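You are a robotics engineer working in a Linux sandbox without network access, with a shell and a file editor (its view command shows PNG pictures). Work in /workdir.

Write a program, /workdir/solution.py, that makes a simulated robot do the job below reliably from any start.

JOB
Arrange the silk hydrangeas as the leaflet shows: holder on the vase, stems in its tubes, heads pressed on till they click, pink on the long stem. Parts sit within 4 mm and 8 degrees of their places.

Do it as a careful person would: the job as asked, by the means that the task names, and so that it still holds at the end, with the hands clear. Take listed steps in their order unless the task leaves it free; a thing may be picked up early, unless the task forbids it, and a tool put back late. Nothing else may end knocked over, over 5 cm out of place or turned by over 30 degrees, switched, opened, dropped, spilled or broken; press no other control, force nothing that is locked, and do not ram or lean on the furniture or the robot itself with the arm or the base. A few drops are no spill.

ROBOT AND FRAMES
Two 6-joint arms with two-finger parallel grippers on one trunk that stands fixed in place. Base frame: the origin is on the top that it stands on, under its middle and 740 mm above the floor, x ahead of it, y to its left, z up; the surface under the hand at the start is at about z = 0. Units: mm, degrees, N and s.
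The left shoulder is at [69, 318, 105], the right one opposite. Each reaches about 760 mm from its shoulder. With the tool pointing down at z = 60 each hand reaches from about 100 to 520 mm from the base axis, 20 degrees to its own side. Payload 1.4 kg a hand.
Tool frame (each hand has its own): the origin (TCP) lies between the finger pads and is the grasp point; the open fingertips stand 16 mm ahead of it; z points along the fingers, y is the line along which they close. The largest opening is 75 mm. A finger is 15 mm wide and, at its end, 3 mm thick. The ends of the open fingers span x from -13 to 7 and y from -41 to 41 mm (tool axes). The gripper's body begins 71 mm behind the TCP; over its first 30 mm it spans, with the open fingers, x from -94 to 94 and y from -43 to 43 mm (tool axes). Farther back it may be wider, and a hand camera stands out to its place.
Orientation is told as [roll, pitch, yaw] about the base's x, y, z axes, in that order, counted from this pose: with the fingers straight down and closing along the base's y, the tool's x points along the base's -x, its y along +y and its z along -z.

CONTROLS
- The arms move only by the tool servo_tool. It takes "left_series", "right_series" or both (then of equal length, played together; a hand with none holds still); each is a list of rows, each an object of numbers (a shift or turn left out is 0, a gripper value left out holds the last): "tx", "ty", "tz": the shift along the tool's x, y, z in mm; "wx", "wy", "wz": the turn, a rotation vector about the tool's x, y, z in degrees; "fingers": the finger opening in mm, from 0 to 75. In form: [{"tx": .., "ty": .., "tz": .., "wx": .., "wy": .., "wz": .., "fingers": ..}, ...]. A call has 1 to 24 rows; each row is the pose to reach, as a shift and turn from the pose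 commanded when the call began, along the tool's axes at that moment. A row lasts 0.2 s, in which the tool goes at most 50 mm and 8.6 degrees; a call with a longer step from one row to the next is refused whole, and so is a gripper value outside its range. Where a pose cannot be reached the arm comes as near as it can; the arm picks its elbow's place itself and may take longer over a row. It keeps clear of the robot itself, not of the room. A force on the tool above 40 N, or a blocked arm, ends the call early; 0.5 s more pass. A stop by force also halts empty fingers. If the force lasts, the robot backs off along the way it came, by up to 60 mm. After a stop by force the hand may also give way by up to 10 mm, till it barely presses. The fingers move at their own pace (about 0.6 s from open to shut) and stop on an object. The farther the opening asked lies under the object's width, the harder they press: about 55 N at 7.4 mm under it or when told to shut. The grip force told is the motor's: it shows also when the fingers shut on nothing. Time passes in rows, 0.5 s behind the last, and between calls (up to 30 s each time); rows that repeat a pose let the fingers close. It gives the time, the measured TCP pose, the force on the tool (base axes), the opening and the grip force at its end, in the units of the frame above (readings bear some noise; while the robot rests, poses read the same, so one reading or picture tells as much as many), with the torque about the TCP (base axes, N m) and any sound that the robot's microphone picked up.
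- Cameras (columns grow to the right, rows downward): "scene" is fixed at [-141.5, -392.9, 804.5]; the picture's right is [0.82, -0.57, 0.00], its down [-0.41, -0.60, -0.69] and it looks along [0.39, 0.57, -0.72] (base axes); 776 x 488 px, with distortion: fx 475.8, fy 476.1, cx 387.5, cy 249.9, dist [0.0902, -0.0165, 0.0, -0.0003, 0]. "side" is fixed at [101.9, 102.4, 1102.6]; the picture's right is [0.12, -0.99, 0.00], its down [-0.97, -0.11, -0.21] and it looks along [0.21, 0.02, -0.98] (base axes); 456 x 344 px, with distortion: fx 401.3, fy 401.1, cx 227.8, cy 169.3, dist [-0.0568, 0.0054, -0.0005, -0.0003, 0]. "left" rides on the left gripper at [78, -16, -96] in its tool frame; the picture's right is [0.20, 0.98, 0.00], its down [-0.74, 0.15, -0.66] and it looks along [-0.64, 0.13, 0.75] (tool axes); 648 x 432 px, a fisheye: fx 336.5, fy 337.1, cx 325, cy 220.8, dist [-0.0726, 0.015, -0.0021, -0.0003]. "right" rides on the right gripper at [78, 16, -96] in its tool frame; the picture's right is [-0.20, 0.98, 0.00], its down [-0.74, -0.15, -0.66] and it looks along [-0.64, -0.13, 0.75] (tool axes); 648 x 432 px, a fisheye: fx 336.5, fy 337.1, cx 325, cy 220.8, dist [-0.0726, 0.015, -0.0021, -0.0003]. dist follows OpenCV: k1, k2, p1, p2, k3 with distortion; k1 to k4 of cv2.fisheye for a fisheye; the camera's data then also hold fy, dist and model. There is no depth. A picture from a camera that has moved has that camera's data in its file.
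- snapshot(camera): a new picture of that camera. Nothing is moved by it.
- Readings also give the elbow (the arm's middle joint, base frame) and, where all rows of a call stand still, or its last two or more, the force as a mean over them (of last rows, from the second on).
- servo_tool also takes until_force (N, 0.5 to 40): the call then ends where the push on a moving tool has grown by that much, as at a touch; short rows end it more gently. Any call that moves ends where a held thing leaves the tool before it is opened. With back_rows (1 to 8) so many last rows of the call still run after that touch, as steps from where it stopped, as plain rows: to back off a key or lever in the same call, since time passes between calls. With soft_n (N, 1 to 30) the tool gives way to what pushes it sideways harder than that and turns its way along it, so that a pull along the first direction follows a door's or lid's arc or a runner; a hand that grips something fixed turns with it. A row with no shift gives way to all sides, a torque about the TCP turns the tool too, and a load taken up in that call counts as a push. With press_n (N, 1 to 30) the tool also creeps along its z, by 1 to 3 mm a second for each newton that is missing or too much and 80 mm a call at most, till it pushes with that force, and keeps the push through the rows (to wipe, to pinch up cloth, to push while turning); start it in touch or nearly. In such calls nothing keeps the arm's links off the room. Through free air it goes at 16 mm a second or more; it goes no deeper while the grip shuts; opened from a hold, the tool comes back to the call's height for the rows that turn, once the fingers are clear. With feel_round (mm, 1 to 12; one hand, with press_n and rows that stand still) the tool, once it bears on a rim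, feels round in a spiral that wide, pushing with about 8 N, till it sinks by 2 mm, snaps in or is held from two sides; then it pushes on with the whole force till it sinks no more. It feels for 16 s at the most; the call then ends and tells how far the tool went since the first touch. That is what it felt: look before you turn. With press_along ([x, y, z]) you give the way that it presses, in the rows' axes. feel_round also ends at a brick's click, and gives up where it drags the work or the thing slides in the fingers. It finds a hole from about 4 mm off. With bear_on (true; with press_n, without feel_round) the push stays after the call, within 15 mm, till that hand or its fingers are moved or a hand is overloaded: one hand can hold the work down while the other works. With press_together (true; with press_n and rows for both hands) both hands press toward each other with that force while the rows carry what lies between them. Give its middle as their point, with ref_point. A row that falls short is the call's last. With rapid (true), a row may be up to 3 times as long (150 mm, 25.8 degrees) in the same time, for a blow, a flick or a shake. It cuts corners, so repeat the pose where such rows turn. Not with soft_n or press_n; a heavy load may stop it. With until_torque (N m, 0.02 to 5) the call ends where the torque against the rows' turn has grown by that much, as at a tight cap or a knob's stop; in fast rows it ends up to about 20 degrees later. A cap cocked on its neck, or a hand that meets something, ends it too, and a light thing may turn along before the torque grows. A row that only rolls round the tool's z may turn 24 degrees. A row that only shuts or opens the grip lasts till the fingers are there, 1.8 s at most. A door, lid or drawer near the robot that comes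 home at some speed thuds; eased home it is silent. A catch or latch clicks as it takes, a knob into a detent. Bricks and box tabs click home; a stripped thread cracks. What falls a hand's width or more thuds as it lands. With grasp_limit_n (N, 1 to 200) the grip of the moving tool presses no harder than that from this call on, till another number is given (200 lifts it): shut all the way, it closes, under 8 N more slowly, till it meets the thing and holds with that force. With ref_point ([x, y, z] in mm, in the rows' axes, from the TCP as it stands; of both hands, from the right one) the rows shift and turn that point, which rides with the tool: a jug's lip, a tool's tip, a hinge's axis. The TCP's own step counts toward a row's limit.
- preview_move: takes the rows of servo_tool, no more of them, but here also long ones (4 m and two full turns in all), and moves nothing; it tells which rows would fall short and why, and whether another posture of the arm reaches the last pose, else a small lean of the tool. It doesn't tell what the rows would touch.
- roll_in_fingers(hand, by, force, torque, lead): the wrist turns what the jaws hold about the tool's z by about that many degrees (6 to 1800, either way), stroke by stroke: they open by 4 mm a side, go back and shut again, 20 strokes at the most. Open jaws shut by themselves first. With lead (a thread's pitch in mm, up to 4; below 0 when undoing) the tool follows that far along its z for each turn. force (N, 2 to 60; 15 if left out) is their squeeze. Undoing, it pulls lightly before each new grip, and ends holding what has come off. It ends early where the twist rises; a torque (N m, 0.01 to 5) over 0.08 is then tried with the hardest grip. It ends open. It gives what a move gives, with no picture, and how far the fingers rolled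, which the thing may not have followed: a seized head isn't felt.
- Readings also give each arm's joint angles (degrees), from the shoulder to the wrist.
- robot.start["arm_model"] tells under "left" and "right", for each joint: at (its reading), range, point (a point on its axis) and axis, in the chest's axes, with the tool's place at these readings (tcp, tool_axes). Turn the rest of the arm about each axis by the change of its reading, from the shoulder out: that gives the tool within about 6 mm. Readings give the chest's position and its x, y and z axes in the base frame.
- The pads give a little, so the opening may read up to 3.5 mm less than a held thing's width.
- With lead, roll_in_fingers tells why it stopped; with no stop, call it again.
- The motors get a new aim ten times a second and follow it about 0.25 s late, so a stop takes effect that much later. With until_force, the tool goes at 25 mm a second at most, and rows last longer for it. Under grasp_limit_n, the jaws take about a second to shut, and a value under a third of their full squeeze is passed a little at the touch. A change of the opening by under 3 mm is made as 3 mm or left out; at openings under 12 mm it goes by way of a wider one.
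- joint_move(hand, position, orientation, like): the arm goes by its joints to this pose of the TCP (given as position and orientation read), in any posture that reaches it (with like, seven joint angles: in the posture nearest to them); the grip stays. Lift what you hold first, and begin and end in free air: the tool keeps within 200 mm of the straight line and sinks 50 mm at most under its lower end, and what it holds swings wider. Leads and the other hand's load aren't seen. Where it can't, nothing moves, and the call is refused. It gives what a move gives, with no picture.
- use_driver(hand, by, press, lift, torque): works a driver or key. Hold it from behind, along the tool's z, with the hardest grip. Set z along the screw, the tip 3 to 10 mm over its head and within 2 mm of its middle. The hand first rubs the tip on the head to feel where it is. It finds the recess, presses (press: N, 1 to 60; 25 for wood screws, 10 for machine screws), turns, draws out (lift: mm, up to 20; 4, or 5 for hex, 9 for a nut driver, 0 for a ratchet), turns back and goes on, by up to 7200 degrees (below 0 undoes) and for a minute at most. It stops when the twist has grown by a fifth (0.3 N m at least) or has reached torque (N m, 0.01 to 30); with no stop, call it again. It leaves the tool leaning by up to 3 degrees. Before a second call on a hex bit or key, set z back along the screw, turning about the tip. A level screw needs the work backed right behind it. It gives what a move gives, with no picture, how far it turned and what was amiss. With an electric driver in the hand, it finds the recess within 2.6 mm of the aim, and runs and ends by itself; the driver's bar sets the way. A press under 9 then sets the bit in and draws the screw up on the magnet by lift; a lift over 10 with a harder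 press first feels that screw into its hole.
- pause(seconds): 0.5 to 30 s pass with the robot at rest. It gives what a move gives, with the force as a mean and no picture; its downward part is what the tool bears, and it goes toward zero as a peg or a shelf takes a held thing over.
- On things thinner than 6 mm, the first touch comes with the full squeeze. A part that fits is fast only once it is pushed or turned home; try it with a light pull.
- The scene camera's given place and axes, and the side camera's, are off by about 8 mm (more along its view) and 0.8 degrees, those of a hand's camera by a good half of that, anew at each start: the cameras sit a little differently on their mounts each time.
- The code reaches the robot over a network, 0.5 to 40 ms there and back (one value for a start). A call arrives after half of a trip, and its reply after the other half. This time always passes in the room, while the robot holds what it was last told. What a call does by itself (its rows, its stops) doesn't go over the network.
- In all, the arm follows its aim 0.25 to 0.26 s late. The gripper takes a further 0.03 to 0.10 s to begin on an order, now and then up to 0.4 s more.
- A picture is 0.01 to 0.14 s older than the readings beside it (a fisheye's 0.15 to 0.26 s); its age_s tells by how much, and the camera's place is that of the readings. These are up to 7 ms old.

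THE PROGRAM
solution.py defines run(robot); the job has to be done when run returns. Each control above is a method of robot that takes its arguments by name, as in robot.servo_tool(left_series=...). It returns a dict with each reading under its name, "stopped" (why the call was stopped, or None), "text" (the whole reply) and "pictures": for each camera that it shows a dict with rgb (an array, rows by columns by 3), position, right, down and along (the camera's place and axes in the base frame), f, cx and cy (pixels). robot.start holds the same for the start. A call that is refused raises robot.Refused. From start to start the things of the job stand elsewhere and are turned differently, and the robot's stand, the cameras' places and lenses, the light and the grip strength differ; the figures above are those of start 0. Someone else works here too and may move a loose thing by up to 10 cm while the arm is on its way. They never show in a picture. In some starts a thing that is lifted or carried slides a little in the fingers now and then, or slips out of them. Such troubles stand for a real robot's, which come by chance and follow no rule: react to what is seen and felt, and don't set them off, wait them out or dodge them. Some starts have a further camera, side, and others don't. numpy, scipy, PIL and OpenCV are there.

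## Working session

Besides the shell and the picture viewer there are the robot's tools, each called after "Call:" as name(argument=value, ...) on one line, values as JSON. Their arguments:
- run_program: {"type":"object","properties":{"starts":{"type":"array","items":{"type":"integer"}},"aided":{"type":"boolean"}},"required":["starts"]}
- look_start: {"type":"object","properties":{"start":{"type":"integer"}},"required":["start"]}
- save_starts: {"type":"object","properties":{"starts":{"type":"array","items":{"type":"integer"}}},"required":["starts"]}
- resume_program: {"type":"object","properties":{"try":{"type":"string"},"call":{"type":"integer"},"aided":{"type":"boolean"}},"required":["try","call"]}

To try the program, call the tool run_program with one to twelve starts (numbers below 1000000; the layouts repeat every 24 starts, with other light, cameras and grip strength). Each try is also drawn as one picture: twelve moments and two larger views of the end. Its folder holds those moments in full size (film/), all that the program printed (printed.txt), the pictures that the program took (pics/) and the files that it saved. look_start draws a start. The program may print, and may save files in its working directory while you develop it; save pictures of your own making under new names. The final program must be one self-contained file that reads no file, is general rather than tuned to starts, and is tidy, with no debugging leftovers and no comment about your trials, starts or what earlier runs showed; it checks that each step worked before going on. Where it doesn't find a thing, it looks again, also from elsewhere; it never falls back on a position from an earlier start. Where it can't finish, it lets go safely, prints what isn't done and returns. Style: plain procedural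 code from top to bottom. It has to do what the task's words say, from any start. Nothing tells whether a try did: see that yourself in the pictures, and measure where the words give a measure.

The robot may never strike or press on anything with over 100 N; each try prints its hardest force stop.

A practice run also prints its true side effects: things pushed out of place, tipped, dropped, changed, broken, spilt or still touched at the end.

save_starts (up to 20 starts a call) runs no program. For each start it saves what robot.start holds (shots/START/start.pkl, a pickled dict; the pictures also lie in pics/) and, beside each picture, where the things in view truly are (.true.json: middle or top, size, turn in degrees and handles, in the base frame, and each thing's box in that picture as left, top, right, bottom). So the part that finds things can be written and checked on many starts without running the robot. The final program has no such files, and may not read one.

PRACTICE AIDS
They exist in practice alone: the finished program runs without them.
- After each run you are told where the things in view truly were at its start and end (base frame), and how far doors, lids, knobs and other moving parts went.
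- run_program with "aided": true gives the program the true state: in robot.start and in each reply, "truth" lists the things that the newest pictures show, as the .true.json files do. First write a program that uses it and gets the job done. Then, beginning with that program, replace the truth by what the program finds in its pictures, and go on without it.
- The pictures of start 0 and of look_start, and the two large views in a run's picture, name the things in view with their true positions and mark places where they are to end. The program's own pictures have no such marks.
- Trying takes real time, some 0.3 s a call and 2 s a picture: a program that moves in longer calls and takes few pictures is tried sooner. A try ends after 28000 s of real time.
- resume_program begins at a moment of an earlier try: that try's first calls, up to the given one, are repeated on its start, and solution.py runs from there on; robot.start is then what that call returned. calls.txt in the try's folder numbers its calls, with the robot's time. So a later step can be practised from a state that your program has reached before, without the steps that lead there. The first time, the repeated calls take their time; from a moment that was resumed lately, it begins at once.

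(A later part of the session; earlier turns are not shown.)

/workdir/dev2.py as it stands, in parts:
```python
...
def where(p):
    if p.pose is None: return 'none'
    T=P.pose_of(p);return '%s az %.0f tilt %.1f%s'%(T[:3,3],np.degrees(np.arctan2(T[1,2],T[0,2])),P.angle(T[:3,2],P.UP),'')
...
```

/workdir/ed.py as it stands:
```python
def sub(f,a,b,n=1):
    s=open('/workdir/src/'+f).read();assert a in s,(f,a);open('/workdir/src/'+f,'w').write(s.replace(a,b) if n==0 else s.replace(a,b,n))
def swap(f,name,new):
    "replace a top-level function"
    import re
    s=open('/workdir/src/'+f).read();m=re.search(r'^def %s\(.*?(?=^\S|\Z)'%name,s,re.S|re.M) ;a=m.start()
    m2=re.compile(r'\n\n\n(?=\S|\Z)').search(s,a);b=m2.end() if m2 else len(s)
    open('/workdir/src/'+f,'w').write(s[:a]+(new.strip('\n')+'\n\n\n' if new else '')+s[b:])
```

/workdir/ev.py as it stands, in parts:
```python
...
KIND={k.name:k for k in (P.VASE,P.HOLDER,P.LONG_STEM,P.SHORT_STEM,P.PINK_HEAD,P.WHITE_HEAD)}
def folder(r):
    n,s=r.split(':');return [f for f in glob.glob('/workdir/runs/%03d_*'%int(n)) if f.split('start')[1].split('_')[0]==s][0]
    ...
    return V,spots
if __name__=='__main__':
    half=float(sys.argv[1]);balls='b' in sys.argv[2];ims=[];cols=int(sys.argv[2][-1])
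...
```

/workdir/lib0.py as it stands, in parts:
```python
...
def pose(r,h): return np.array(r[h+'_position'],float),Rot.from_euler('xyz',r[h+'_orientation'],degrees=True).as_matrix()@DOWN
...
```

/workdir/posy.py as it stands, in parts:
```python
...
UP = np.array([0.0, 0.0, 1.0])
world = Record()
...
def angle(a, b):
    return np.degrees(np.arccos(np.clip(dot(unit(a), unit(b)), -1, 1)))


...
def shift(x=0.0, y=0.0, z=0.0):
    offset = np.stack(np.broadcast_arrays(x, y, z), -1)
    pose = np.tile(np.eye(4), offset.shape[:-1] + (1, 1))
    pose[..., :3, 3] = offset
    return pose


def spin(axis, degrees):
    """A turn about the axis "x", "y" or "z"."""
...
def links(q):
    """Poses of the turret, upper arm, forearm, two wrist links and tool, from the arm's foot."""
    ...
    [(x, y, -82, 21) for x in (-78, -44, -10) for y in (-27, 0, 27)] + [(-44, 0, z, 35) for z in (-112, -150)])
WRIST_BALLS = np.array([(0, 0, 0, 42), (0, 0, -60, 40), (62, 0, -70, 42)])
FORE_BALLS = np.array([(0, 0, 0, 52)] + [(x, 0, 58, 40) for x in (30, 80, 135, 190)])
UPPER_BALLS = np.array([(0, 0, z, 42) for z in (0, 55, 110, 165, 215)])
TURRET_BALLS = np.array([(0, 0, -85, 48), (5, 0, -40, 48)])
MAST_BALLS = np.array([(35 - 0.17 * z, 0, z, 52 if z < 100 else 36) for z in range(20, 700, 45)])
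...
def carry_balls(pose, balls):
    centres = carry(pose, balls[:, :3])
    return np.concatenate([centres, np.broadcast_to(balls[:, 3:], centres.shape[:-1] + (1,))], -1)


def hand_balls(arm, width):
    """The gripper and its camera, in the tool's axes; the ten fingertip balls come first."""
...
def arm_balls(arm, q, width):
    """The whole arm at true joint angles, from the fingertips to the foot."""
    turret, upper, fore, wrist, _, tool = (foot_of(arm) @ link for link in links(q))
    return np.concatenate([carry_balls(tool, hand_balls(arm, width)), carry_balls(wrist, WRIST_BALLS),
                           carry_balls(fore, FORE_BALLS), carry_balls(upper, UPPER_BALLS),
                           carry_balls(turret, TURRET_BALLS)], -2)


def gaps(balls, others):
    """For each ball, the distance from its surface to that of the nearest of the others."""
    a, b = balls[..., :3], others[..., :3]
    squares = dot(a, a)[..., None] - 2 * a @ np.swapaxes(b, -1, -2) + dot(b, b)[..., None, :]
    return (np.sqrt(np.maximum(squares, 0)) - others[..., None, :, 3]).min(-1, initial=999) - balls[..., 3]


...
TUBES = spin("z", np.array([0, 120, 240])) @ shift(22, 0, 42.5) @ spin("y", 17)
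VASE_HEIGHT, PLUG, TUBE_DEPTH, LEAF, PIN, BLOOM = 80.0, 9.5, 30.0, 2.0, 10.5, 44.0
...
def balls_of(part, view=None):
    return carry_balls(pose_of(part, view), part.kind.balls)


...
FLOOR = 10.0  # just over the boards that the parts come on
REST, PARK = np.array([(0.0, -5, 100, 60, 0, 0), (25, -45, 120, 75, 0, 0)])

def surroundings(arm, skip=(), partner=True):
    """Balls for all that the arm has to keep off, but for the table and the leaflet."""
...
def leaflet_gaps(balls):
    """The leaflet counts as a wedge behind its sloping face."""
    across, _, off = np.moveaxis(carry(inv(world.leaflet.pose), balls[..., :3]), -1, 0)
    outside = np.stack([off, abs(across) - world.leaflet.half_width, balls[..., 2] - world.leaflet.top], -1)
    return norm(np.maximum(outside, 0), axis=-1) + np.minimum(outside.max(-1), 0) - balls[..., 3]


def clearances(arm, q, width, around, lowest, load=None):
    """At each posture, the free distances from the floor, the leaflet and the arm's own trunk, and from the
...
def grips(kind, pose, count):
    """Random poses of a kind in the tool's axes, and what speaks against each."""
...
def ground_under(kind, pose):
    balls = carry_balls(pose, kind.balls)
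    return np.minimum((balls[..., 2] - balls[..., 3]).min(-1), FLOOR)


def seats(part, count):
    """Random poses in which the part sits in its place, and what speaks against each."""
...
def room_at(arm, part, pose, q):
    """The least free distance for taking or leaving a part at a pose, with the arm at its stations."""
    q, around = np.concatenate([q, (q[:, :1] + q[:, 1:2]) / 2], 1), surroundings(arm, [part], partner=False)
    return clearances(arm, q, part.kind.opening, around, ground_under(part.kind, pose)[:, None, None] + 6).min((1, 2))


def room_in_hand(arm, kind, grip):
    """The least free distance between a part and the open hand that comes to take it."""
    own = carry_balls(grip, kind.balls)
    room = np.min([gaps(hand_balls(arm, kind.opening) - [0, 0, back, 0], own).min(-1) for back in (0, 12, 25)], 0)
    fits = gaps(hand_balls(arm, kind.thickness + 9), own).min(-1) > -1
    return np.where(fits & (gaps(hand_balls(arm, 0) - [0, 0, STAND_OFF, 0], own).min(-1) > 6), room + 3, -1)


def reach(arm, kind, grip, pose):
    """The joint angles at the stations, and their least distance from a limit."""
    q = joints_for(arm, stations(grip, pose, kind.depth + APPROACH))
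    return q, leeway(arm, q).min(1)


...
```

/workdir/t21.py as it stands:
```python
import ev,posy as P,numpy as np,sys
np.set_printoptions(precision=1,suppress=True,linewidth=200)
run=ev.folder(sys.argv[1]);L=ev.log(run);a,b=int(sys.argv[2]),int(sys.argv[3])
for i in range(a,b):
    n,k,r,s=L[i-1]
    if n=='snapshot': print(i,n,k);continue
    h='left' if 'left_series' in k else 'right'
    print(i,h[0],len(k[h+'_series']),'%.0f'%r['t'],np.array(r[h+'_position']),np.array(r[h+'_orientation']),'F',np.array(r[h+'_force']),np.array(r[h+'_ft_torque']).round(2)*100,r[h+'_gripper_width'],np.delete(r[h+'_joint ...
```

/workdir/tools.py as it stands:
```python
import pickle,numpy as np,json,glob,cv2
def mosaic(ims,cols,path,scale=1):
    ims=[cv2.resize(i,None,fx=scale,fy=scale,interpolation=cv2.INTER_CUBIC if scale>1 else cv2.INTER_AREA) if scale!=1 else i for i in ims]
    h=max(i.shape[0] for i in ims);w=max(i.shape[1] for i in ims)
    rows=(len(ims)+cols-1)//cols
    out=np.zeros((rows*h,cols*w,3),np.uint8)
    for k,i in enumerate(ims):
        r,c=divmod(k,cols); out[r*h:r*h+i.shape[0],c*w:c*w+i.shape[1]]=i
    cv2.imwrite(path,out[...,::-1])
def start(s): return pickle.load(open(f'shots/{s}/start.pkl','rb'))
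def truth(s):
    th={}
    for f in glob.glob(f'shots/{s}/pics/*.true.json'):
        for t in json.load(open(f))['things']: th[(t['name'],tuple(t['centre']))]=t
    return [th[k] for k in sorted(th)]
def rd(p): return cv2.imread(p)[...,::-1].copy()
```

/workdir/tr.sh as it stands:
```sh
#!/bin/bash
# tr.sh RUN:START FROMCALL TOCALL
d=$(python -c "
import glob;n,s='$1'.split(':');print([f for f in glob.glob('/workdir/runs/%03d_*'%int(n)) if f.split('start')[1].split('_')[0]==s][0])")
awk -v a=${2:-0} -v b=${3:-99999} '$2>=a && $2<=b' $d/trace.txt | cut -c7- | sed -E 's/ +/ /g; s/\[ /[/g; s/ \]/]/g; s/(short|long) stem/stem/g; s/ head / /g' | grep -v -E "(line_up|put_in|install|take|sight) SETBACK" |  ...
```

```bash
cd /workdir; cat > t31.py <<'E'
from t29 import *
from scipy.optimize import least_squares
q=np.array([(h[0]+h[1])/2 for h in hit]);qr=np.array([h[2] for h in hit]);body=np.array([h[3] for h in hit])
oq=np.array([o[0] for o in ok]);oqr=np.array([o[1] for o in ok])
g=np.concatenate([np.minimum(gaps(arm_balls(L,oq[i:i+500],0),arm_balls(Rr,oqr[i:i+500],0)).min(1),gaps(arm_balls(L,oq[i:i+500],0),MAST_BALLS).min(1)) for i in range(0,len(oq),500)])
sel=np.random.default_rng(0).permutation(np.flatnonzero(g<45))[:1500];q=np.r_[q,oq[sel]];qr=np.r_[qr,oqr[sel]];nh=len(hit)
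FL=[L.home@l for l in links(q)];FR=[Rr.home@l for l in links(qr)]
HL=carry_balls(FL[5],hand_balls(L,0));HR=carry_balls(FR[5],hand_balls(Rr,0));hh=gaps(HL,HR).min(1);hm=gaps(HL,MAST_BALLS).min(1)
W0=WRIST_BALLS;F0=np.vstack([FORE_BALLS,(-30,0,60,40)]);U0=UPPER_BALLS;T0=np.vstack([TURRET_BALLS,(-40,0,-40,40)]);B0=np.array([(0,60,-85,40),(0,-60,-85,40),(0,150,-85,30)])
x0=np.vstack([W0,F0,U0,T0,B0]).astype(float);cuts=np.cumsum([len(W0),len(F0),len(U0),len(T0)])
def G(x):
    w,f,u,t,b=np.split(x.reshape(-1,4),cuts)
    A,B=(np.concatenate([carry_balls(F[3],w),carry_balls(F[2],f),carry_balls(F[1],u),carry_balls(F[0],t)],1) for F in (FL,FR))
    B=np.concatenate([B,np.broadcast_to(carry_balls(Rr.home,b),(len(B),len(b),4))],1)
    return np.min([hh,hm,gaps(A,HR).min(1),gaps(B,HL).min(1),gaps(A,B).min(1),gaps(A,MAST_BALLS).min(1)],0)
def res(x):
    g=G(x);h=g[:nh]
    return np.r_[np.where(h>0,h,0.4*h),np.minimum(g[nh:]+6,0)*0.5,(x-x0.ravel())*0.15]
print(np.percentile(G(x0)[:nh],[0,10,50,90,97,99,100]))
r=least_squares(res,x0.ravel(),loss='soft_l1',f_scale=8,max_nfev=40,diff_step=None,x_scale=10)
for p in np.split(r.x.reshape(-1,4),cuts): print(p.round().tolist())
g=G(r.x);print(np.percentile(g[:nh],[0,10,50,90,97,99,100]));print(g[:nh][g[:nh]>15],body[g[:nh]>15])
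E
time python t31.py
```

```text
28512 968 74
[-14. -12.  -2.  11.  24.  32.  62.]
[[-2.0, -1.0, -6.0, 52.0], [2.0, -5.0, -72.0, 33.0], [70.0, -2.0, -70.0, 37.0]]
[[-1.0, 13.0, 2.0, 48.0], [24.0, 39.0, 44.0, 47.0], [75.0, 2.0, 58.0, 44.0], [131.0, 1.0, 52.0, 33.0], [196.0, -3.0, 49.0, 41.0], [-29.0, -1.0, 60.0, 39.0]]
[[3.0, -0.0, -3.0, 46.0], [-1.0, -5.0, 40.0, 46.0], [-4.0, -0.0, 108.0, 40.0], [2.0, -2.0, 164.0, 41.0], [-1.0, -1.0, 217.0, 47.0]]
[[-9.0, -3.0, -78.0, 49.0], [13.0, 15.0, -17.0, 46.0], [-37.0, -4.0, -43.0, 33.0]]
[[25.0, 76.0, -63.0, 23.0], [2.0, -67.0, -81.0, 44.0], [-7.0, 151.0, -77.0, 28.0]]
[-23. -10.  -3.   3.   6.  19.  52.]
[23. 22. 23. 28. 20. 36. 27. 52. 27. 19. 17. 25.] [ True False False False False False False  True False False False False]
real	3m0.014s
user	2m37.358s
sys	0m24.848s
```

```bash
cd /workdir; python - <<'E'
from ed import *
sub('25_body.py','''WRIST_BALLS = np.array([(0, 0, 0, 42), (0, 0, -60, 40), (62, 0, -70, 42)])
FORE_BALLS = np.array([(0, 0, 0, 52)] + [(x, 0, 58, 40) for x in (30, 80, 135, 190)])
UPPER_BALLS = np.array([(0, 0, z, 42) for z in (0, 55, 110, 165, 215)])
TURRET_BALLS = np.array([(0, 0, -85, 48), (5, 0, -40, 48)])''','''WRIST_BALLS = np.array([(0, 0, -4, 50), (0, 0, -64, 38), (65, 0, -70, 40)])
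FORE_BALLS = np.array([(0, 5, 0, 52), (24, 38, 44, 47), (-15, 0, 58, 42)] + [(x, 0, 55, 42) for x in (75, 135, 195)])
UPPER_BALLS = np.array([(0, 0, z, 44) for z in (0, 50, 105, 160, 215)])
TURRET_BALLS = np.array([(-5, 0, -80, 50), (10, 10, -28, 48), (-35, 0, -43, 35)])''')
sub('50_path.py','(25, -45, 120, 75, 0, 0)','(25, -30, 80, 80, 0, 0)')
E
python build.py; cat > t32.py <<'E'
"why a part cannot be planned: t32.py RUN:START PART"
import ev,sys,pickle,posy as P
from posy import *
np.set_printoptions(precision=0,suppress=True,linewidth=200)
def load(spec,k):
    run=ev.folder(spec);w=pickle.load(open(f'{run}/ck_{k}.pkl','rb'))[0];world.__dict__.update(w.__dict__)
    for p in world.parts: p.kind=ev.KIND[p.kind.name]
    p=world.parts[k];H=world.parts[1];stems=sorted(world.parts[5:],key=lambda s:-s.kind.length)
    if k==1: p.support,p.seat=world.parts[0],np.eye(4)
    elif k>4: p.support,p.seat=H,TUBES[np.argsort(-(H.pose@TUBES)[:,0,3])][[s is p for s in stems].index(True)]@shift(z=-TUBE_DEPTH)
    else: p.support=stems[k-2];p.seat=shift(z=p.support.kind.length-PIN)
    return p
def why(p):
    print(p.kind.name,p.pose[:3,3],'tilt',angle(p.pose[:3,2],UP),'leaflet',world.leaflet.pose[:3,3],world.leaflet.half_width,'gap',leaflet_gaps(balls_of(p)).min(),'sockets',world.sockets[::2,:2].tolist())
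    for arm in world.arms:
        n=6000;goals,gc=seats(p,n);grip,c=grips(p.kind,p.pose,n);ok=[]
        for end in (np.broadcast_to(p.pose,goals.shape),goals):
            q,free=reach(arm,p.kind,grip,end);free=free>3;room=np.zeros(n,bool);i=np.flatnonzero(free&(c<np.inf))
            for b in range(0,len(i),100): j=i[b:b+100];room[j]=room_at(arm,p,end[j],q[j])>1.8
            ok+=[free,room]
        hand=np.concatenate([room_in_hand(arm,p.kind,grip[b:b+200])>1.8 for b in range(0,n,200)])
        lean=np.degrees(np.arctan2(grip[:,0,2],-grip[:,2,2]))
        print(arm.name,'finite',(c<np.inf).sum(),'hand',hand.sum(),'pick reach/room, put reach/room',[int((o&hand).sum()) for o in ok],'both',(ok[1]&ok[3]&hand).sum())
        for o in (ok[1],ok[3]): print('   ',np.histogram(lean[o&hand],np.arange(-100,101,20))[0])
        end=np.broadcast_to(p.pose,goals.shape);q,free=reach(arm,p.kind,grip,end);i=np.flatnonzero((free>3)&(c<np.inf)&hand)[:200]
        if len(i):
            C=clearances(arm,q[i],26,surroundings(arm,[p],False),ground_under(p.kind,p.pose)+6).min(1);print('   pick',len(i),np.percentile(C,[10,50,90],axis=0).T.round().tolist(),ground_under(p.kind,p.pose))
if __name__=='__main__': why(load(sys.argv[1],int(sys.argv[2])))
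E
python t32.py 22:18 7; ./tr.sh 22:18 258 310 | cut -c1-200
```

```text
long stem [490. 174.  -1.] tilt 49.2485827149255 leaflet [ 533. -103.  143.] 227.90441037493486 gap -24.621977090589816 sockets [[384.0, 172.0], [270.0, 268.0], [262.0, 150.0]]
left finite 6000 hand 4766 pick reach/room, put reach/room [381, 0, 453, 453] both 0
    [0 0 0 0 0 0 0 0 0 0]
    [199 178  70   0   0   0   0   0   5   1]
   pick 200 [[-1.0, 38.0, 53.0], [-31.0, -21.0, -11.0], [169.0, 222.0, 239.0], [120.0, 131.0, 134.0], [7.0, 51.0, 77.0], [999.0, 999.0, 999.0]] -2.3456819893947856
right finite 6000 hand 4774 pick reach/room, put reach/room [277, 0, 649, 649] both 0
    [0 0 0 0 0 0 0 0 0 0]
    [175 216 196  35   0   0   0  12   9   6]
   pick 200 [[-24.0, 20.0, 45.0], [-86.0, -47.0, -19.0], [240.0, 259.0, 265.0], [127.0, 148.0, 149.0], [-16.0, 26.0, 64.0], [999.0, 999.0, 999.0]] -2.3456819893947856
 258 confirm <holder 1> [v255l v258r] 4 -> True (fit 0.76 cov 0.94) => [330.6 -70.7 81.1] az -46 tilt 0.6 moved [0.1 -0.3 -3. -0.8 -0.6 0.6] 
 258 confirm <vase 0> [v255l v258r] 4 -> True (fit 0.67 cov 0.94) => [330.7 -71.7 82.2] az 46 tilt 0.0 moved [0.4 -0.4 2.8 -0. 0. 0.] 
 258 measure [<holder 1> <vase 0>] [v255l v258r] 1.50 [330.4 -70.7 81.1] az -43 tilt 0.6 moved [0. 0.2 -0. 0. 0. 0.2] fit 0.66 ; [330.7 -71.6 82.3] az 53 tilt 0.0 moved [-0.1 0.1 0.1 -0. 0. -0.] fit 0
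 258 misfit <holder 1> -> [0.9 1.2 0.6 0.] 
 258 checkpoint 7
 258 install <stem 7> <holder 1> .
 260 misfit <stem 7> -> [297. 49.2 38.6 40.1] 
 260 locate <stem 7>
 264 confirm <stem 7> [v262l v264l] -> True (fit 0.80 cov 0.92) => [489.5 174.8 0.5] az -46 tilt 49.8 moved [-1.6 -0. 0.9 -0.5 0.6 -0.3] 
 264 choose <stem 7> (9s)
 264 stopover <stem 7>
 264 choose <stem 7> 
 264 choose <stem 7> 
 264 choose <stem 7> 
 264 choose <stem 7> 
 264 choose <stem 7> 
 264 choose <stem 7> 
 264 choose <stem 7> 
 264 choose <stem 7> 
 264 choose <stem 7> 
 264 choose <stem 7> 
 264 choose <stem 7> 
 264 choose <stem 7> 
 264 stopover SETBACK no grip brings the stem to its place
 266 locate_vase
 270 confirm <holder 1> [v268l v270l] 8 -> True (fit 0.65 cov 0.93) => [330.3 -71.1 80.7] az -36 tilt 0.2 moved [-0.3 0.4 -0.3 -0.1 0.4 -0.9] 
 270 locate <stem 7>
 274 confirm <stem 7> [v272l v274l] -> True (fit 0.72 cov 0.80) => [491. 174. 0.6] az -46 tilt 49.8 moved [1. 0.6 1.2 -0.1 -0.1 -0.9] 
 274 misfit <stem 7> -> [297.5 47.4 39.1 40.7] 
 274 locate <stem 7>
 278 confirm <stem 7> [v276l v278l] -> True (fit 0.77 cov 0.97) => [488.7 174.3 -1.] az -46 tilt 50.1 moved [0.2 -1.4 -2.4 0.1 0.3 -0.3] 
 278 choose <stem 7> (9s)
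 278 stopover <stem 7>
 278 choose <stem 7> 
 278 choose <stem 7> 
 278 choose <stem 7> 
 278 choose <stem 7> 
 278 choose <stem 7> 
 278 choose <stem 7> 
 278 choose <stem 7> 
 278 choose <stem 7> 
 278 choose <stem 7> 
 278 choose <stem 7> 
 278 choose <stem 7> 
 278 choose <stem 7> 
 278 stopover SETBACK no grip brings the stem to its place
 280 locate_vase
 285 confirm <holder 1> [v283l v285l] 8 -> True (fit 0.64 cov 0.93) => [330.6 -71.7 81.1] az 60 tilt 0.5 moved [-0.6 0. 0.4 0.4 0.4 0.3] 
 285 locate <stem 7>
 290 confirm <stem 7> [v288l v290l] -> True (fit 0.89 cov 0.97) => [489.4 174.4 0.3] az -46 tilt 50.1 moved [-0.8 0.5 1.2 -0. -0. 0.7] 
 290 misfit <stem 7> -> [297.7 45.8 39.9 39.8] 
 290 locate <stem 7>
 294 confirm <stem 7> [v292l v294r] -> True (fit 0.75 cov 0.72) => [489.1 174.3 -0.4] az -47 tilt 49.5 moved [0.5 -0.4 -0.5 0.4 -0.6 0.5] 
 294 choose <stem 7> (11s)
 294 stopover <stem 7>
 294 choose <stem 7> 
 294 choose <stem 7> 
 294 choose <stem 7> 
 294 choose <stem 7> 
 294 choose <stem 7> 
 294 choose <stem 7> 
 294 choose <stem 7> 
 294 choose <stem 7> 
 294 choose <stem 7> 
 294 choose <stem 7> 
 294 choose <stem 7> 
 294 choose <stem 7> 
 294 stopover SETBACK no grip brings the stem to its place
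 296 locate_vase
 303 confirm <holder 1> [v300l v303r] 8 -> True (fit 0.67 cov 0.94) => [330.8 -72. 80.9] az 128 tilt 0.5 moved [-0.4 -0.1 -0.2 -0.5 0.2 -0.3] 
 303 locate <stem 7>
 307 confirm <stem 7> [v305l v307l] -> True (fit 0.83 cov 0.96) => [488.8 174.6 -0.6] az -46 tilt 49.9 moved [-0.2 0. -0.5 -0.5 0.4 -0.5] 
 307 misfit <stem 7> -> [297.5 48.8 39.9 40.1] 
 307 locate <stem 7>
```

View /workdir/runs/022_start18/film.png

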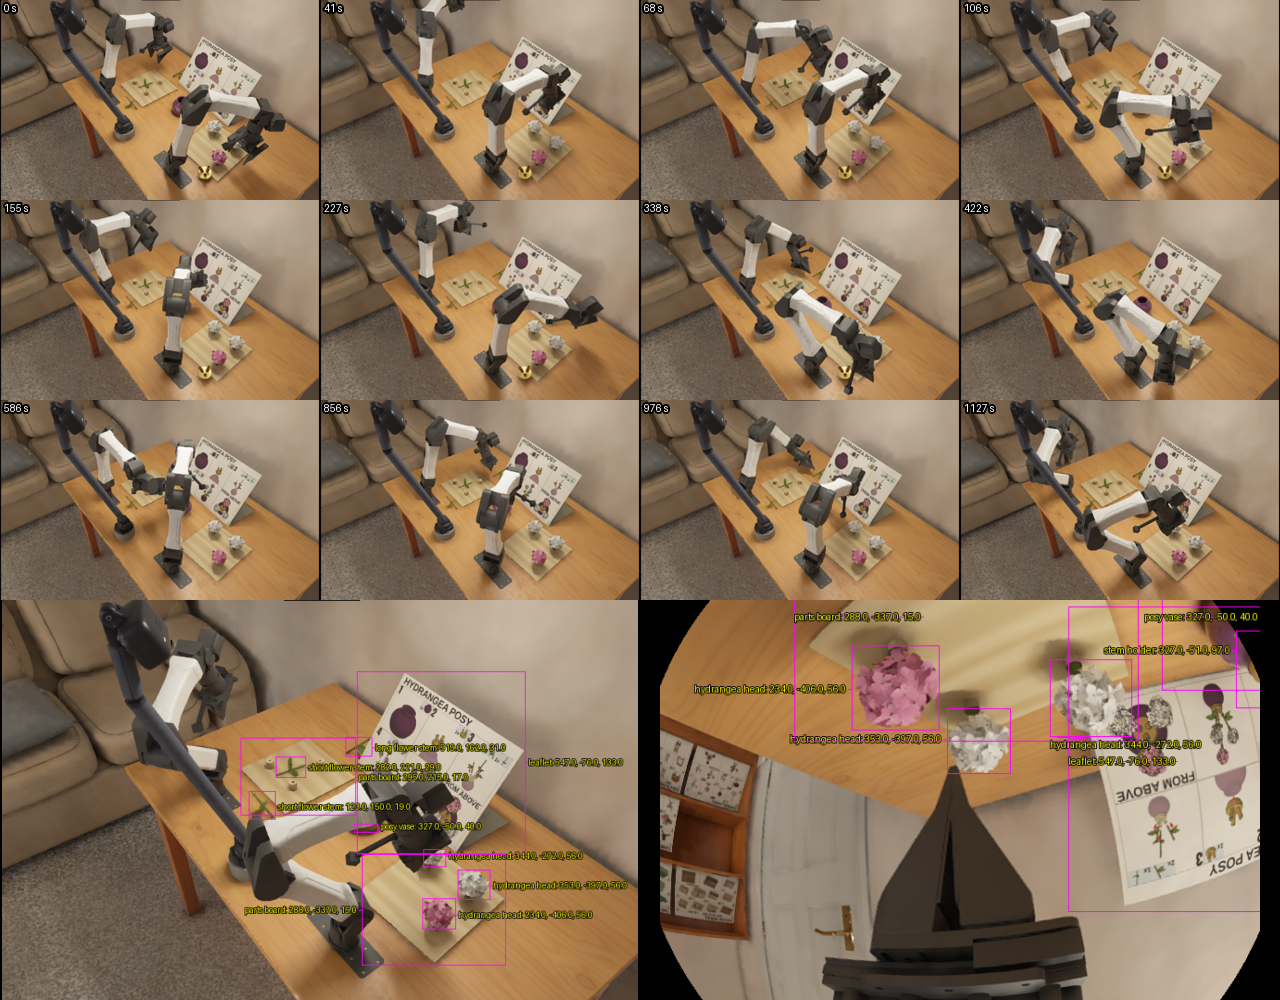

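```bash
cd /workdir; python - <<'E'
import tools,ev,numpy as np,pickle,posy as P
np.set_printoptions(precision=1,suppress=True)
for s in range(24):
    T=tools.truth(s);l=[t for t in T if t['name']=='leaflet']
    if s<3: print(l)
    if not l: continue
    l=l[0];out=[]
    for t in T:
        if 'flower' in t['name'] or 'head' in t['name'] or 'holder' in t['name']:
            d=(P.spin('z',-l['yaw']-90)[:3,:3]@(np.array(t['centre'])-l['centre']))
            if d[0]>-150 and abs(d[1])<330: out.append((t['name'],d.round()))
    print(s,l['centre'],l['size'],out)
for s in (3,4,5,8,9,13,15,18):
    run=ev.folder('22:%d'%s);ev.world(run);W=P.world;T=tools.truth(s);l=[t for t in T if t['name']=='leaflet'][0];v=[t for t in T if 'vase' in t['name']][0]
    print(s,W.leaflet.pose[:3,3]-l['centre'],W.leaflet.half_width,W.leaflet.pose[:3,2],W.parts[0].pose[:3,3]-v['centre'])
E
python ev.py 150 e2 22:18@264,278
```

```text
[]
[{'name': 'leaflet', 'centre': [626.0, -28.0, 133.0], 'size': [420.0, 193.0, 265.0], 'yaw': -92.0, 'tilt': 0, 'foot_top_z': [0.0, 265.0], 'box': [-28, 168, 230, 562]}]
1 [626.0, -28.0, 133.0] [420.0, 193.0, 265.0] []
[{'name': 'leaflet', 'centre': [623.0, 199.0, 133.0], 'size': [420.0, 193.0, 265.0], 'yaw': -88.0, 'tilt': 0, 'foot_top_z': [0.0, 265.0], 'box': [-19, 178, 407, 520]}]
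2 [623.0, 199.0, 133.0] [420.0, 193.0, 265.0] []
3 [582.0, 192.0, 133.0] [420.0, 193.0, 265.0] []
4 [623.0, -37.0, 133.0] [420.0, 193.0, 265.0] []
5 [621.0, 2.0, 133.0] [420.0, 193.0, 265.0] [('long flower stem', array([ -65.,  321., -102.]))]
6 [575.0, 131.0, 133.0] [420.0, 193.0, 265.0] [('long flower stem', array([-141.,  133., -102.]))]
7 [606.0, 194.0, 133.0] [420.0, 193.0, 265.0] []
8 [591.0, 190.0, 133.0] [420.0, 193.0, 265.0] [('hydrangea head', array([-135., -295.,  -77.]))]
9 [615.0, 163.0, 133.0] [420.0, 193.0, 265.0] []
10 [629.0, 178.0, 133.0] [420.0, 193.0, 265.0] [('long flower stem', array([ -65.,  301., -102.]))]
11 [622.0, 171.0, 133.0] [420.0, 193.0, 265.0] []
12 [632.0, 192.0, 133.0] [420.0, 193.0, 265.0] []
13 [612.0, -103.0, 133.0] [420.0, 193.0, 265.0] [('long flower stem', array([-133.,  329.,  -99.]))]
14 [625.0, 179.0, 133.0] [420.0, 193.0, 265.0] []
15 [619.0, -27.0, 133.0] [420.0, 193.0, 265.0] []
16 [619.0, 211.0, 133.0] [420.0, 193.0, 265.0] [('long flower stem', array([-117.,  110., -102.]))]
17 [629.0, 175.0, 133.0] [420.0, 193.0, 265.0] []
18 [547.0, -76.0, 133.0] [420.0, 193.0, 265.0] [('long flower stem', array([ -40.,  236., -102.]))]
19 [609.0, 4.0, 133.0] [420.0, 193.0, 265.0] []
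20 [629.0, 202.0, 133.0] [420.0, 193.0, 265.0] []
21 [635.0, -51.0, 133.0] [420.0, 193.0, 265.0] [('long flower stem', array([-108.,  161., -102.]))]
22 [628.0, 161.0, 133.0] [420.0, 193.0, 265.0] []
23 [595.0, -154.0, 133.0] [420.0, 193.0, 265.0] []
3 [-16.7   1.1  -5.3] 223.63779507951395 [-0.9 -0.   0.5] [ 4.8  1.2 41.2]
4 [-8.8  6.6 -0.1] 225.87550944996616 [-0.9  0.   0.5] [ 5.1 -2.  42.1]
5 [-25.7  19.1   2.5] 227.496440436177 [-0.9 -0.   0.5] [-7.  10.9 40.6]
8 [-28.7  -5.4  -7.9] 228.9467148776335 [-0.9 -0.   0.5] [-6.3  3.3 41.8]
9 [-27.4   9.8   0.7] 225.21790431909722 [-0.9 -0.   0.5] [-6.7  6.3 40.4]
13 [-14.   14.7   8. ] 229.41655867617635 [-0.9  0.   0.5] [-1.1  1.4 41.6]
15 [-22.6  14.3   3.7] 229.03731001021544 [-0.9  0.   0.5] [-5.9  5.3 41.7]
18 [-14.3 -26.7  10.3] 227.90441037493486 [-0.9  0.1  0.5] [  3.7 -21.6  42.3]
```

View /workdir/tmp/a.png

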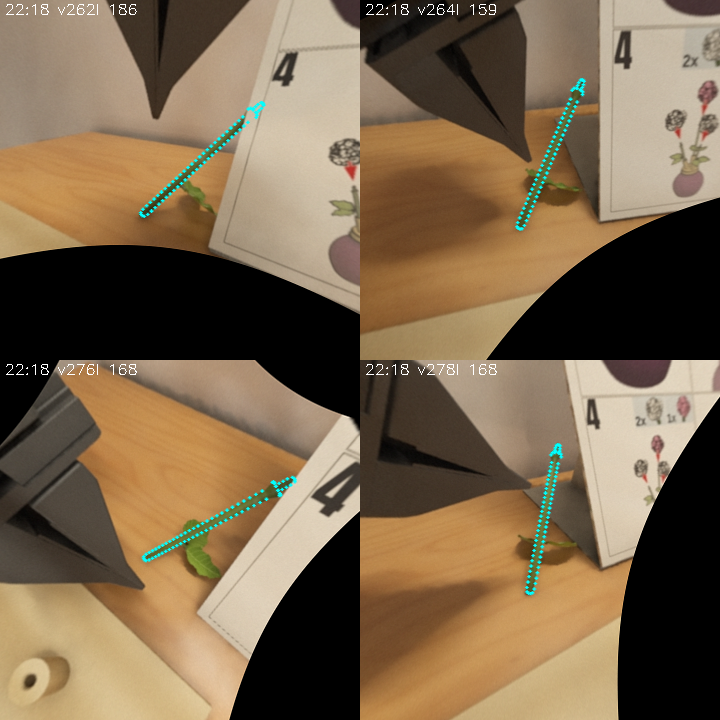

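```bash
cd /workdir; ./tr.sh 22:8 | grep -E "take <|creep|hold|missed|SETBACK|install|!!|confirm.* 1 ->" | sed -n 10,110p | cut -c1-190
```

```text
 133 creep left -> [-0.7 0.9 -1. 1. -1.7 -1.3] F [0. 0.5 -0.4] 
 134 hold left width 13.8
 134 lift <holder 1>
 144 creep left 6 2 -> [-0.7 -0.2 0.8 -1.5 -0.6 -1.4] F [-0.5 -0.8 -4.7] 
 145 confirm <holder 1> [v145l] 1.50 -> True (fit 0.67 cov 0.90) => [261.9 -215.4 47.5] az 172 tilt 9.0 moved [0.9 -0.8 -0.2 -1. 0.4 0.8] 
 145 choose <holder 1> None 2.00 -> plan(left cost 0.6 grip [12.1 1.3 43. -72.4 -114.9 31.8]) 
 145 put_in <holder 1> plan(left cost 0.6 grip [12.1 1.3 43. -72.4 -114.9 31.8])
 147 line_up <holder 1> .
 147 sight <holder 1> False
 154 confirm <holder 1> [v150r v153r v154l] 4 -> True (fit 0.72 cov 0.97) => [387.5 191.3 105.5] az -39 tilt 3.7 moved [-0.3 0.9 -1.2 1.5 1.9 0.3] 
 154 measure [<holder 1> <vase 0>] [v150r v153r v154l] 1.50 [387.3 191.2 105.6] az -38 tilt 3.8 moved [-0.3 -0. 0.1 0. 0.1 -0.1] fit 0.71 ; [388.6 187.4 79.2] az -51 tilt 0.0 moved [0. 0.8 0
 154 choose <holder 1> None [0.] 0.50 -> plan(left cost 0.5 grip [13.6 1.3 42.9 -71.8 -112.4 31.8]) 
 160 creep left 10 0.80 -> [0.3 0. 0.7 1.6 1.6 -0.9] F [3.2 0.7 -0.4] 
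 160 sight <holder 1> True
 165 confirm <holder 1> [v161r v164r v165l] 1.50 -> True (fit 0.73 cov 0.96) => [388.5 187.5 94.2] az -38 tilt 2.1 moved [0.1 0.3 -0.1 -0.2 0. 0.3] 
 165 measure [<holder 1> <vase 0>] [v161r v164r v165l] 1.50 [388.4 187.4 94.2] az -38 tilt 2.1 moved [-0. -0.1 0. -0. -0. -0.1] fit 0.72 ; [388.5 187.5 79.4] az 5 tilt 0.0 moved [-0.5 0.8 -0
 165 choose <holder 1> None [0.] 0.50 -> plan(left cost 0.5 grip [13.7 1.4 42.9 -72.1 -112.4 31.7]) 
 170 creep left 10 0.80 -> [-0. -0.6 1. 1.1 1.8 -0.4] F [0.9 0.4 -0.6] 
 178 creep left 3 0.90 -> [0.1 -0.5 0.7 1.6 1.5 -1.8] F [-0.4 0.2 -2.1] 
 179 hold left width 29.7
 184 creep left 15 3 -> [0.3 0.1 0.7 -0.7 0.2 -3.5] F [-1.9 -2.3 -3.1] 
 186 misfit <holder 1> -> [0.5 4.7 2.2 0.] 
 186 sight <holder 1>
 190 confirm <holder 1> [v188r v190r] 4 -> True (fit 0.76 cov 0.94) => [388.3 188.6 80.8] az -33 tilt 0.7 moved [-0.3 1.5 -3.2 -1.2 -0.9 0.6] 
 190 measure [<holder 1> <vase 0>] [v188r v190r] 1.50 [388.3 188.5 81.] az -37 tilt 0.7 moved [0.1 -0. 0.2 0. -0. 0.] fit 0.68 ; [388.7 188.3 81.8] az 6 tilt 0.0 moved [0.4 0.3 -0.2 -0. 0. -
 190 misfit <holder 1> -> [0.4 0.8 0.7 0.] 
 190 install <stem 5> <holder 1> .
 193 hold left width 0.0
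 197 take <stem 5> plan(left cost 1.6 grip [61.5 -0. 14.1 11.1 -98.5 -9.5])
 201 hold left width 25.9
 202 confirm <stem 5> [v195l v197l v202l] 1 -> True (fit 0.86 cov 0.91) (fit 0.87 cov 0.97) => [302.1 359.9 4.8] az -57 tilt 50.1 moved [0.2 0.1 0.1 0. 0. -0.9] 
 213 creep left -> [1.1 -0.5 1.5 1. 0.1 -0.5] F [-1.2 -0.6 0.4] 
 214 hold left width 5.1
 223 creep left 6 2 -> [-0.4 -0.4 -0.5 -0. -0.5 3.] F [1.3 0.2 -1.8] 
 233 confirm <holder 1> [v229r v232r v233l] 4 -> True (fit 0.78 cov 0.93) => [389. 187. 80.5] az 5 tilt 1.3 moved [0.7 -1.5 -0.5 -0.5 0.7 0.2] 
 233 measure [<stem 5> <holder 1>] [v229r v232r v233l] 1.50 [415.1 192. 140.1] az -5 tilt 18.7 moved [0.3 0. -0.8 0.1 -0. 0.] fit 0.86 ; [388. 187.6 80.] az 1 tilt 1.4 moved [-0.9 0.6 -0.5 0
 235 creep left 10 0.80 -> [0.3 -0.3 -0.1 -0.7 0.6 -1.9] F [0.1 0.5 2.8] 
 240 confirm <holder 1> [v236r v239r v240l] 1.50 -> True (fit 0.74 cov 0.94) => [388.1 188. 79.9] az 3 tilt 1.2 moved [0. 0.4 -0.1 -0. -0.2 -0.2] 
 240 measure [<stem 5> <holder 1>] [v236r v239r v240l] 1.50 [411.4 187. 125.6] az 2 tilt 19.2 moved [-0.2 0.1 -0.2 -0.4 0.2 0.] fit 0.87 ; [387.7 187.8 79.9] az 6 tilt 1.1 moved [-0.4 -0.2 -
 245 creep left 10 0.80 -> [0.2 0.2 0.6 -0.7 0.7 -2.4] F [1.6 -1.3 -0.5] 
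 255 creep left 3 0.90 -> [0. 0.3 -0.7 -0.5 1.3 -0.7] F [3.4 -0.3 2.1] 
 256 hold left width 26.2
 261 creep left 15 3 -> [-0.3 2. 0.3 0.9 -0.3 1.5] F [3. -0.3 -0.2] 
 264 hold left width 0.0
 269 confirm <holder 1> [v266l v269l] 4 -> True (fit 0.66 cov 0.92) => [388.6 188.3 80.2] az 9 tilt 1.2 moved [0.9 0.5 0.3 -0.1 0. -0.2] 
 269 measure [<stem 5> <holder 1>] [v266l v269l] 1.50 [401.6 188.1 94.5] az 1 tilt 21.4 moved [0.4 -0.1 -0. -0. 0. -0.] fit 0.90 ; [388.6 188.3 80.2] az 11 tilt 1.2 moved [-0. -0. 0.1 -0.1 -
 269 install <stem 6> <holder 1> .
 277 take <stem 6> plan(left cost 4.3 grip [72.2 -0. 30.7 -119. -44.8 89.6])
 282 hold left width 25.9
 283 confirm <stem 6> [v274l v277l v283l] 1 -> True (fit 0.79 cov 0.94) (fit 0.80 cov 0.98) => [187.9 468.2 16.8] az 82 tilt 89.5 moved [0.7 0.6 -0.2 -0. -0. -3.3] 
 290 creep left -> [-0.6 -0.1 -0.5 -0.5 0.8 0.5] F [0.2 -1.9 2.5] 
 291 hold left width 13.8
 292 hold left width 25.9
 297 creep left 15 3 -> [0. -0.3 0.4 -0.6 0.3 0.7] F [-1.2 -4.9 -2.4] 
 303 hold left width 0.0
 306 confirm <holder 1> [v302r v306l] 8 -> True (fit 0.71 cov 0.93) => [389. 188.4 79.] az -35 tilt 0.9 moved [0.4 0.1 -1.2 0.8 -0.4 0.7] 
 317 take <stem 6> plan(left cost 3.9 grip [71.4 0. 28.1 -117. -47. 88.5])
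 322 hold left width 25.9
 323 confirm <stem 6> [v314l v317l v323l] 1 -> True (fit 0.76 cov 0.94) (fit 0.72 cov 0.98) => [188.5 467.6 16.6] az 82 tilt 89.1 moved [0.4 0.6 -0.3 -0.1 -0. -1.] 
 330 creep left -> [0.7 0.3 -1.6 0.3 0.3 -0.5] F [-1.4 2.6 2.4] 
 331 hold left width 11.1
 332 hold left width 25.9
 336 creep left 15 3 -> [0.7 0.9 0.9 -0.5 -0.6 -0.5] F [0.8 -1.6 -2.6] 
 342 hold left width 0.0
 345 confirm <holder 1> [v341r v345l] 8 -> True (fit 0.72 cov 0.93) => [388.6 188.1 79.6] az -29 tilt 1.3 moved [-0.4 -0.3 0.6 0.1 0.4 -0.3] 
 354 take <stem 6> plan(left cost 3.9 grip [71. -0. 30.9 -119.8 -44.6 89.4])
 358 hold left width 25.9
 359 confirm <stem 6> [v352l v354l v359l] 1 -> True (fit 0.61 cov 0.94) (fit 0.55 cov 0.98) => [189.5 467.5 13.] az 82 tilt 87.7 moved [-1.9 -1.7 0.7 -0.9 0.7 0.2] 
 367 creep left -> [-0.4 0.6 -1.9 0.1 0.3 -0.8] F [-1.7 -0.2 2.5] 
 368 hold left width 11.1
 369 hold left width 25.9
 374 creep left 15 3 -> [0.2 -0.2 -0.3 -0.8 -0.7 0.2] F [0.3 -2.1 -3.] 
 380 hold left width 0.0
 383 confirm <holder 1> [v379r v383l] 8 -> True (fit 0.71 cov 0.94) => [389.5 187.5 80.1] az -11 tilt 0.5 moved [0.9 -0.6 0.5 -0.6 -0.7 0.2] 
 393 take <stem 6> plan(left cost 4.4 grip [68.8 0. 33.3 -123.7 -42.8 88.5])
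 397 hold left width 25.9
 398 confirm <stem 6> [v390l v393l v398l] 1 -> True (fit 0.70 cov 0.94) (fit 0.68 cov 0.98) => [190.5 466.4 17.7] az 83 tilt 89.1 moved [0. -0.2 -0.1 0. -0. -0.4] 
 405 creep left -> [0.2 -0.5 -0. 0. 0.5 0.3] F [-0.3 2.1 1.1] 
 406 hold left width 16.2
 407 hold left width 26.2
 412 creep left 15 3 -> [0.4 -0. 0.4 0. 0.1 0.4] F [-0.7 -3.8 -1.2] 
 415 hold left width 0.0
 421 confirm <holder 1> [v418l v421r] 8 -> True (fit 0.71 cov 0.89) => [389.2 188. 79.3] az -14 tilt 0.7 moved [-0.3 0.5 -0.8 0.1 0.3 -0.1] 
 430 take <stem 6> plan(left cost 4.3 grip [70.5 0. 30.2 -118.5 -47.2 87.5])
 434 hold left width 25.9
 435 confirm <stem 6> [v428l v430l v435l] 1 -> True (fit 0.73 cov 0.94) (fit 0.71 cov 0.98) => [189.8 466.4 17.] az 83 tilt 89.1 moved [0.1 0.3 -0.1 -0. -0.1 -1.3] 
 446 creep left -> [1.5 0.2 -1. 0.3 0.9 -1.5] F [-0.9 2.6 2.6] 
 447 hold left width 15.1
 448 hold left width 26.2
 453 creep left 15 3 -> [0.3 0.2 0.5 -0.7 -1.2 0.1] F [0.6 -2.6 -3.3] 
 456 hold left width 0.0
 462 confirm <holder 1> [v459l v462l] 8 -> True (fit 0.70 cov 0.90) => [389. 187.9 79.9] az -5 tilt 0.8 moved [-0.2 -0.1 0.6 -0.1 0.1 0.] 
 474 take <stem 6> plan(left cost 4.6 grip [75.9 -0. 32.3 -120.5 -44.5 88.9])
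 476 hold left width 25.9
 477 confirm <stem 6> [v471l v474l v477l] 1 -> True (fit 0.79 cov 0.94) (fit 0.77 cov 0.98) => [191.1 466.5 15.7] az 83 tilt 89.2 moved [0.1 -0. -0.1 -0. 0.1 -0.] 
 488 creep left -> [1.2 0.9 -1.2 0.1 1.1 -0.4] F [-2.8 0.9 3.1] 
 489 hold left width 16.7
 490 hold left width 25.9
 495 creep left 15 3 -> [-0.4 -0.5 -1.2 -0. 0.2 -0.3] F [0.1 -4.7 -2.1] 
 501 hold left width 0.0
 504 confirm <holder 1> [v500r v504l] 8 -> True (fit 0.71 cov 0.94) => [389.3 187.3 80.4] az 7 tilt 0.8 moved [0.3 -0.5 0.4 -0.2 0. -0.3] 
```

```bash
cd /workdir; python ev.py 70 b3 22:8@283,477; cp tmp/a.png tmp/b.png; python t21.py 22:8 286 293; ./tr.sh 22:8 505 600 | grep -E "take <|creep|hold |missed|SETBACK|install|!!|choose" | cut -c1-190|head -30
```

```text
286 l 5 580 [200.8 557.   59.8] [-10.9  14.4  78.9] F [1.  0.4 1.8] [-2.  4. -2.] 25.9 [-70.   26.7  91.2  74.7  77.    8.9]
287 l 5 581 [201.7 555.6  52. ] [-11.4  14.2  78.8] F [0.5 0.5 3.4] [-1.  6.  0.] 25.9 [-69.9  26.7  93.   72.6  76.6   8.9]
288 l 5 583 [202.2 553.8  43.1] [-11.8  14.   78.8] F [-0.9  1.3  2.3] [-3.  9. -1.] 25.9 [-69.9  26.7  95.1  70.2  76.2   8.9]
289 l 5 584 [202.7 552.1  34.9] [-12.5  13.7  78.8] F [1.  2.3 2.2] [0. 9. 1.] 25.9 [-70.   26.7  97.   67.9  75.5   8.8]
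290 l 4 586 [204.  551.9  26.9] [-13.   14.6  78.2] F [ 0.2 -1.9  2.5] [-3.  1.  5.] 25.9 [-70.   28.2  97.1  67.3  75.    8.2]
291 l 3 588 [204.4 551.5  27.9] [-13.6  14.8  78. ] F [-1.9 -2.   3.7] [43. -7.  7.] 13.8 [-70.1  28.2  97.   67.5  74.5   7.9]
292 l 2 589 [204.1 551.9  26.8] [-13.6  14.6  78. ] F [0.8 1.1 3.1] [-6.  4. -1.] 25.9 [-70.2  28.2  97.2  67.2  74.5   7.8]
 513 choose <stem 6> -> plan(left cost 4.2 grip [69.1 -0. 28.8 -118.8 -45.3 89.2]) (5s)
 513 take <stem 6> plan(left cost 4.2 grip [69.1 -0. 28.8 -118.8 -45.3 89.2])
 518 hold left width 25.9
 526 creep left -> [0.5 -0.4 -0.5 0.1 -0.2 0.4] F [-0.4 2.2 2.] 
 527 hold left width 10.5
 528 hold left width 26.5
 533 creep left 15 3 -> [0.4 -1.4 0.2 -0.1 -0.1 -0.2] F [0.9 -3.3 -1.9] 
 541 hold left width 0.0
 551 choose <stem 6> -> plan(left cost 4.2 grip [74.9 0. 28.2 -116.6 -45.5 90.2]) (5s)
 551 take <stem 6> plan(left cost 4.2 grip [74.9 0. 28.2 -116.6 -45.5 90.2])
 555 hold left width 25.9
 563 creep left -> [0.1 0.1 -1.8 0.9 -0.3 -0.8] F [0.2 1. 2.2] 
 564 hold left width 8.6
 573 creep left 6 2 -> [-0.2 0.1 0.6 0.3 -0.4 0.1] F [-1.1 -2.2 -4.2] 
 574 choose <stem 6> None 2.00 -> plan(left cost 1.2 grip [74.6 2.6 31. -118.2 -48.1 89.8]) 
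 583 choose <stem 6> None [0.] 0.50 -> plan(left cost 1.8 grip [74.4 2.7 32.5 -119.6 -42.9 93.8]) 
 589 creep left 10 0.80 -> [0.5 -0.3 -3.6 0.5 -0.8 2.5] F [-0.4 1.5 1.3] 
 593 choose <stem 6> None [0.] 0.50 -> plan(left cost 1.5 grip [74.6 2.5 32.9 -117.6 -45.5 92.3]) 
 598 creep left 10 0.80 -> [-1.6 -0.1 3.9 -0.6 1. -0.7] F [2.2 -0.7 0.4] 
```

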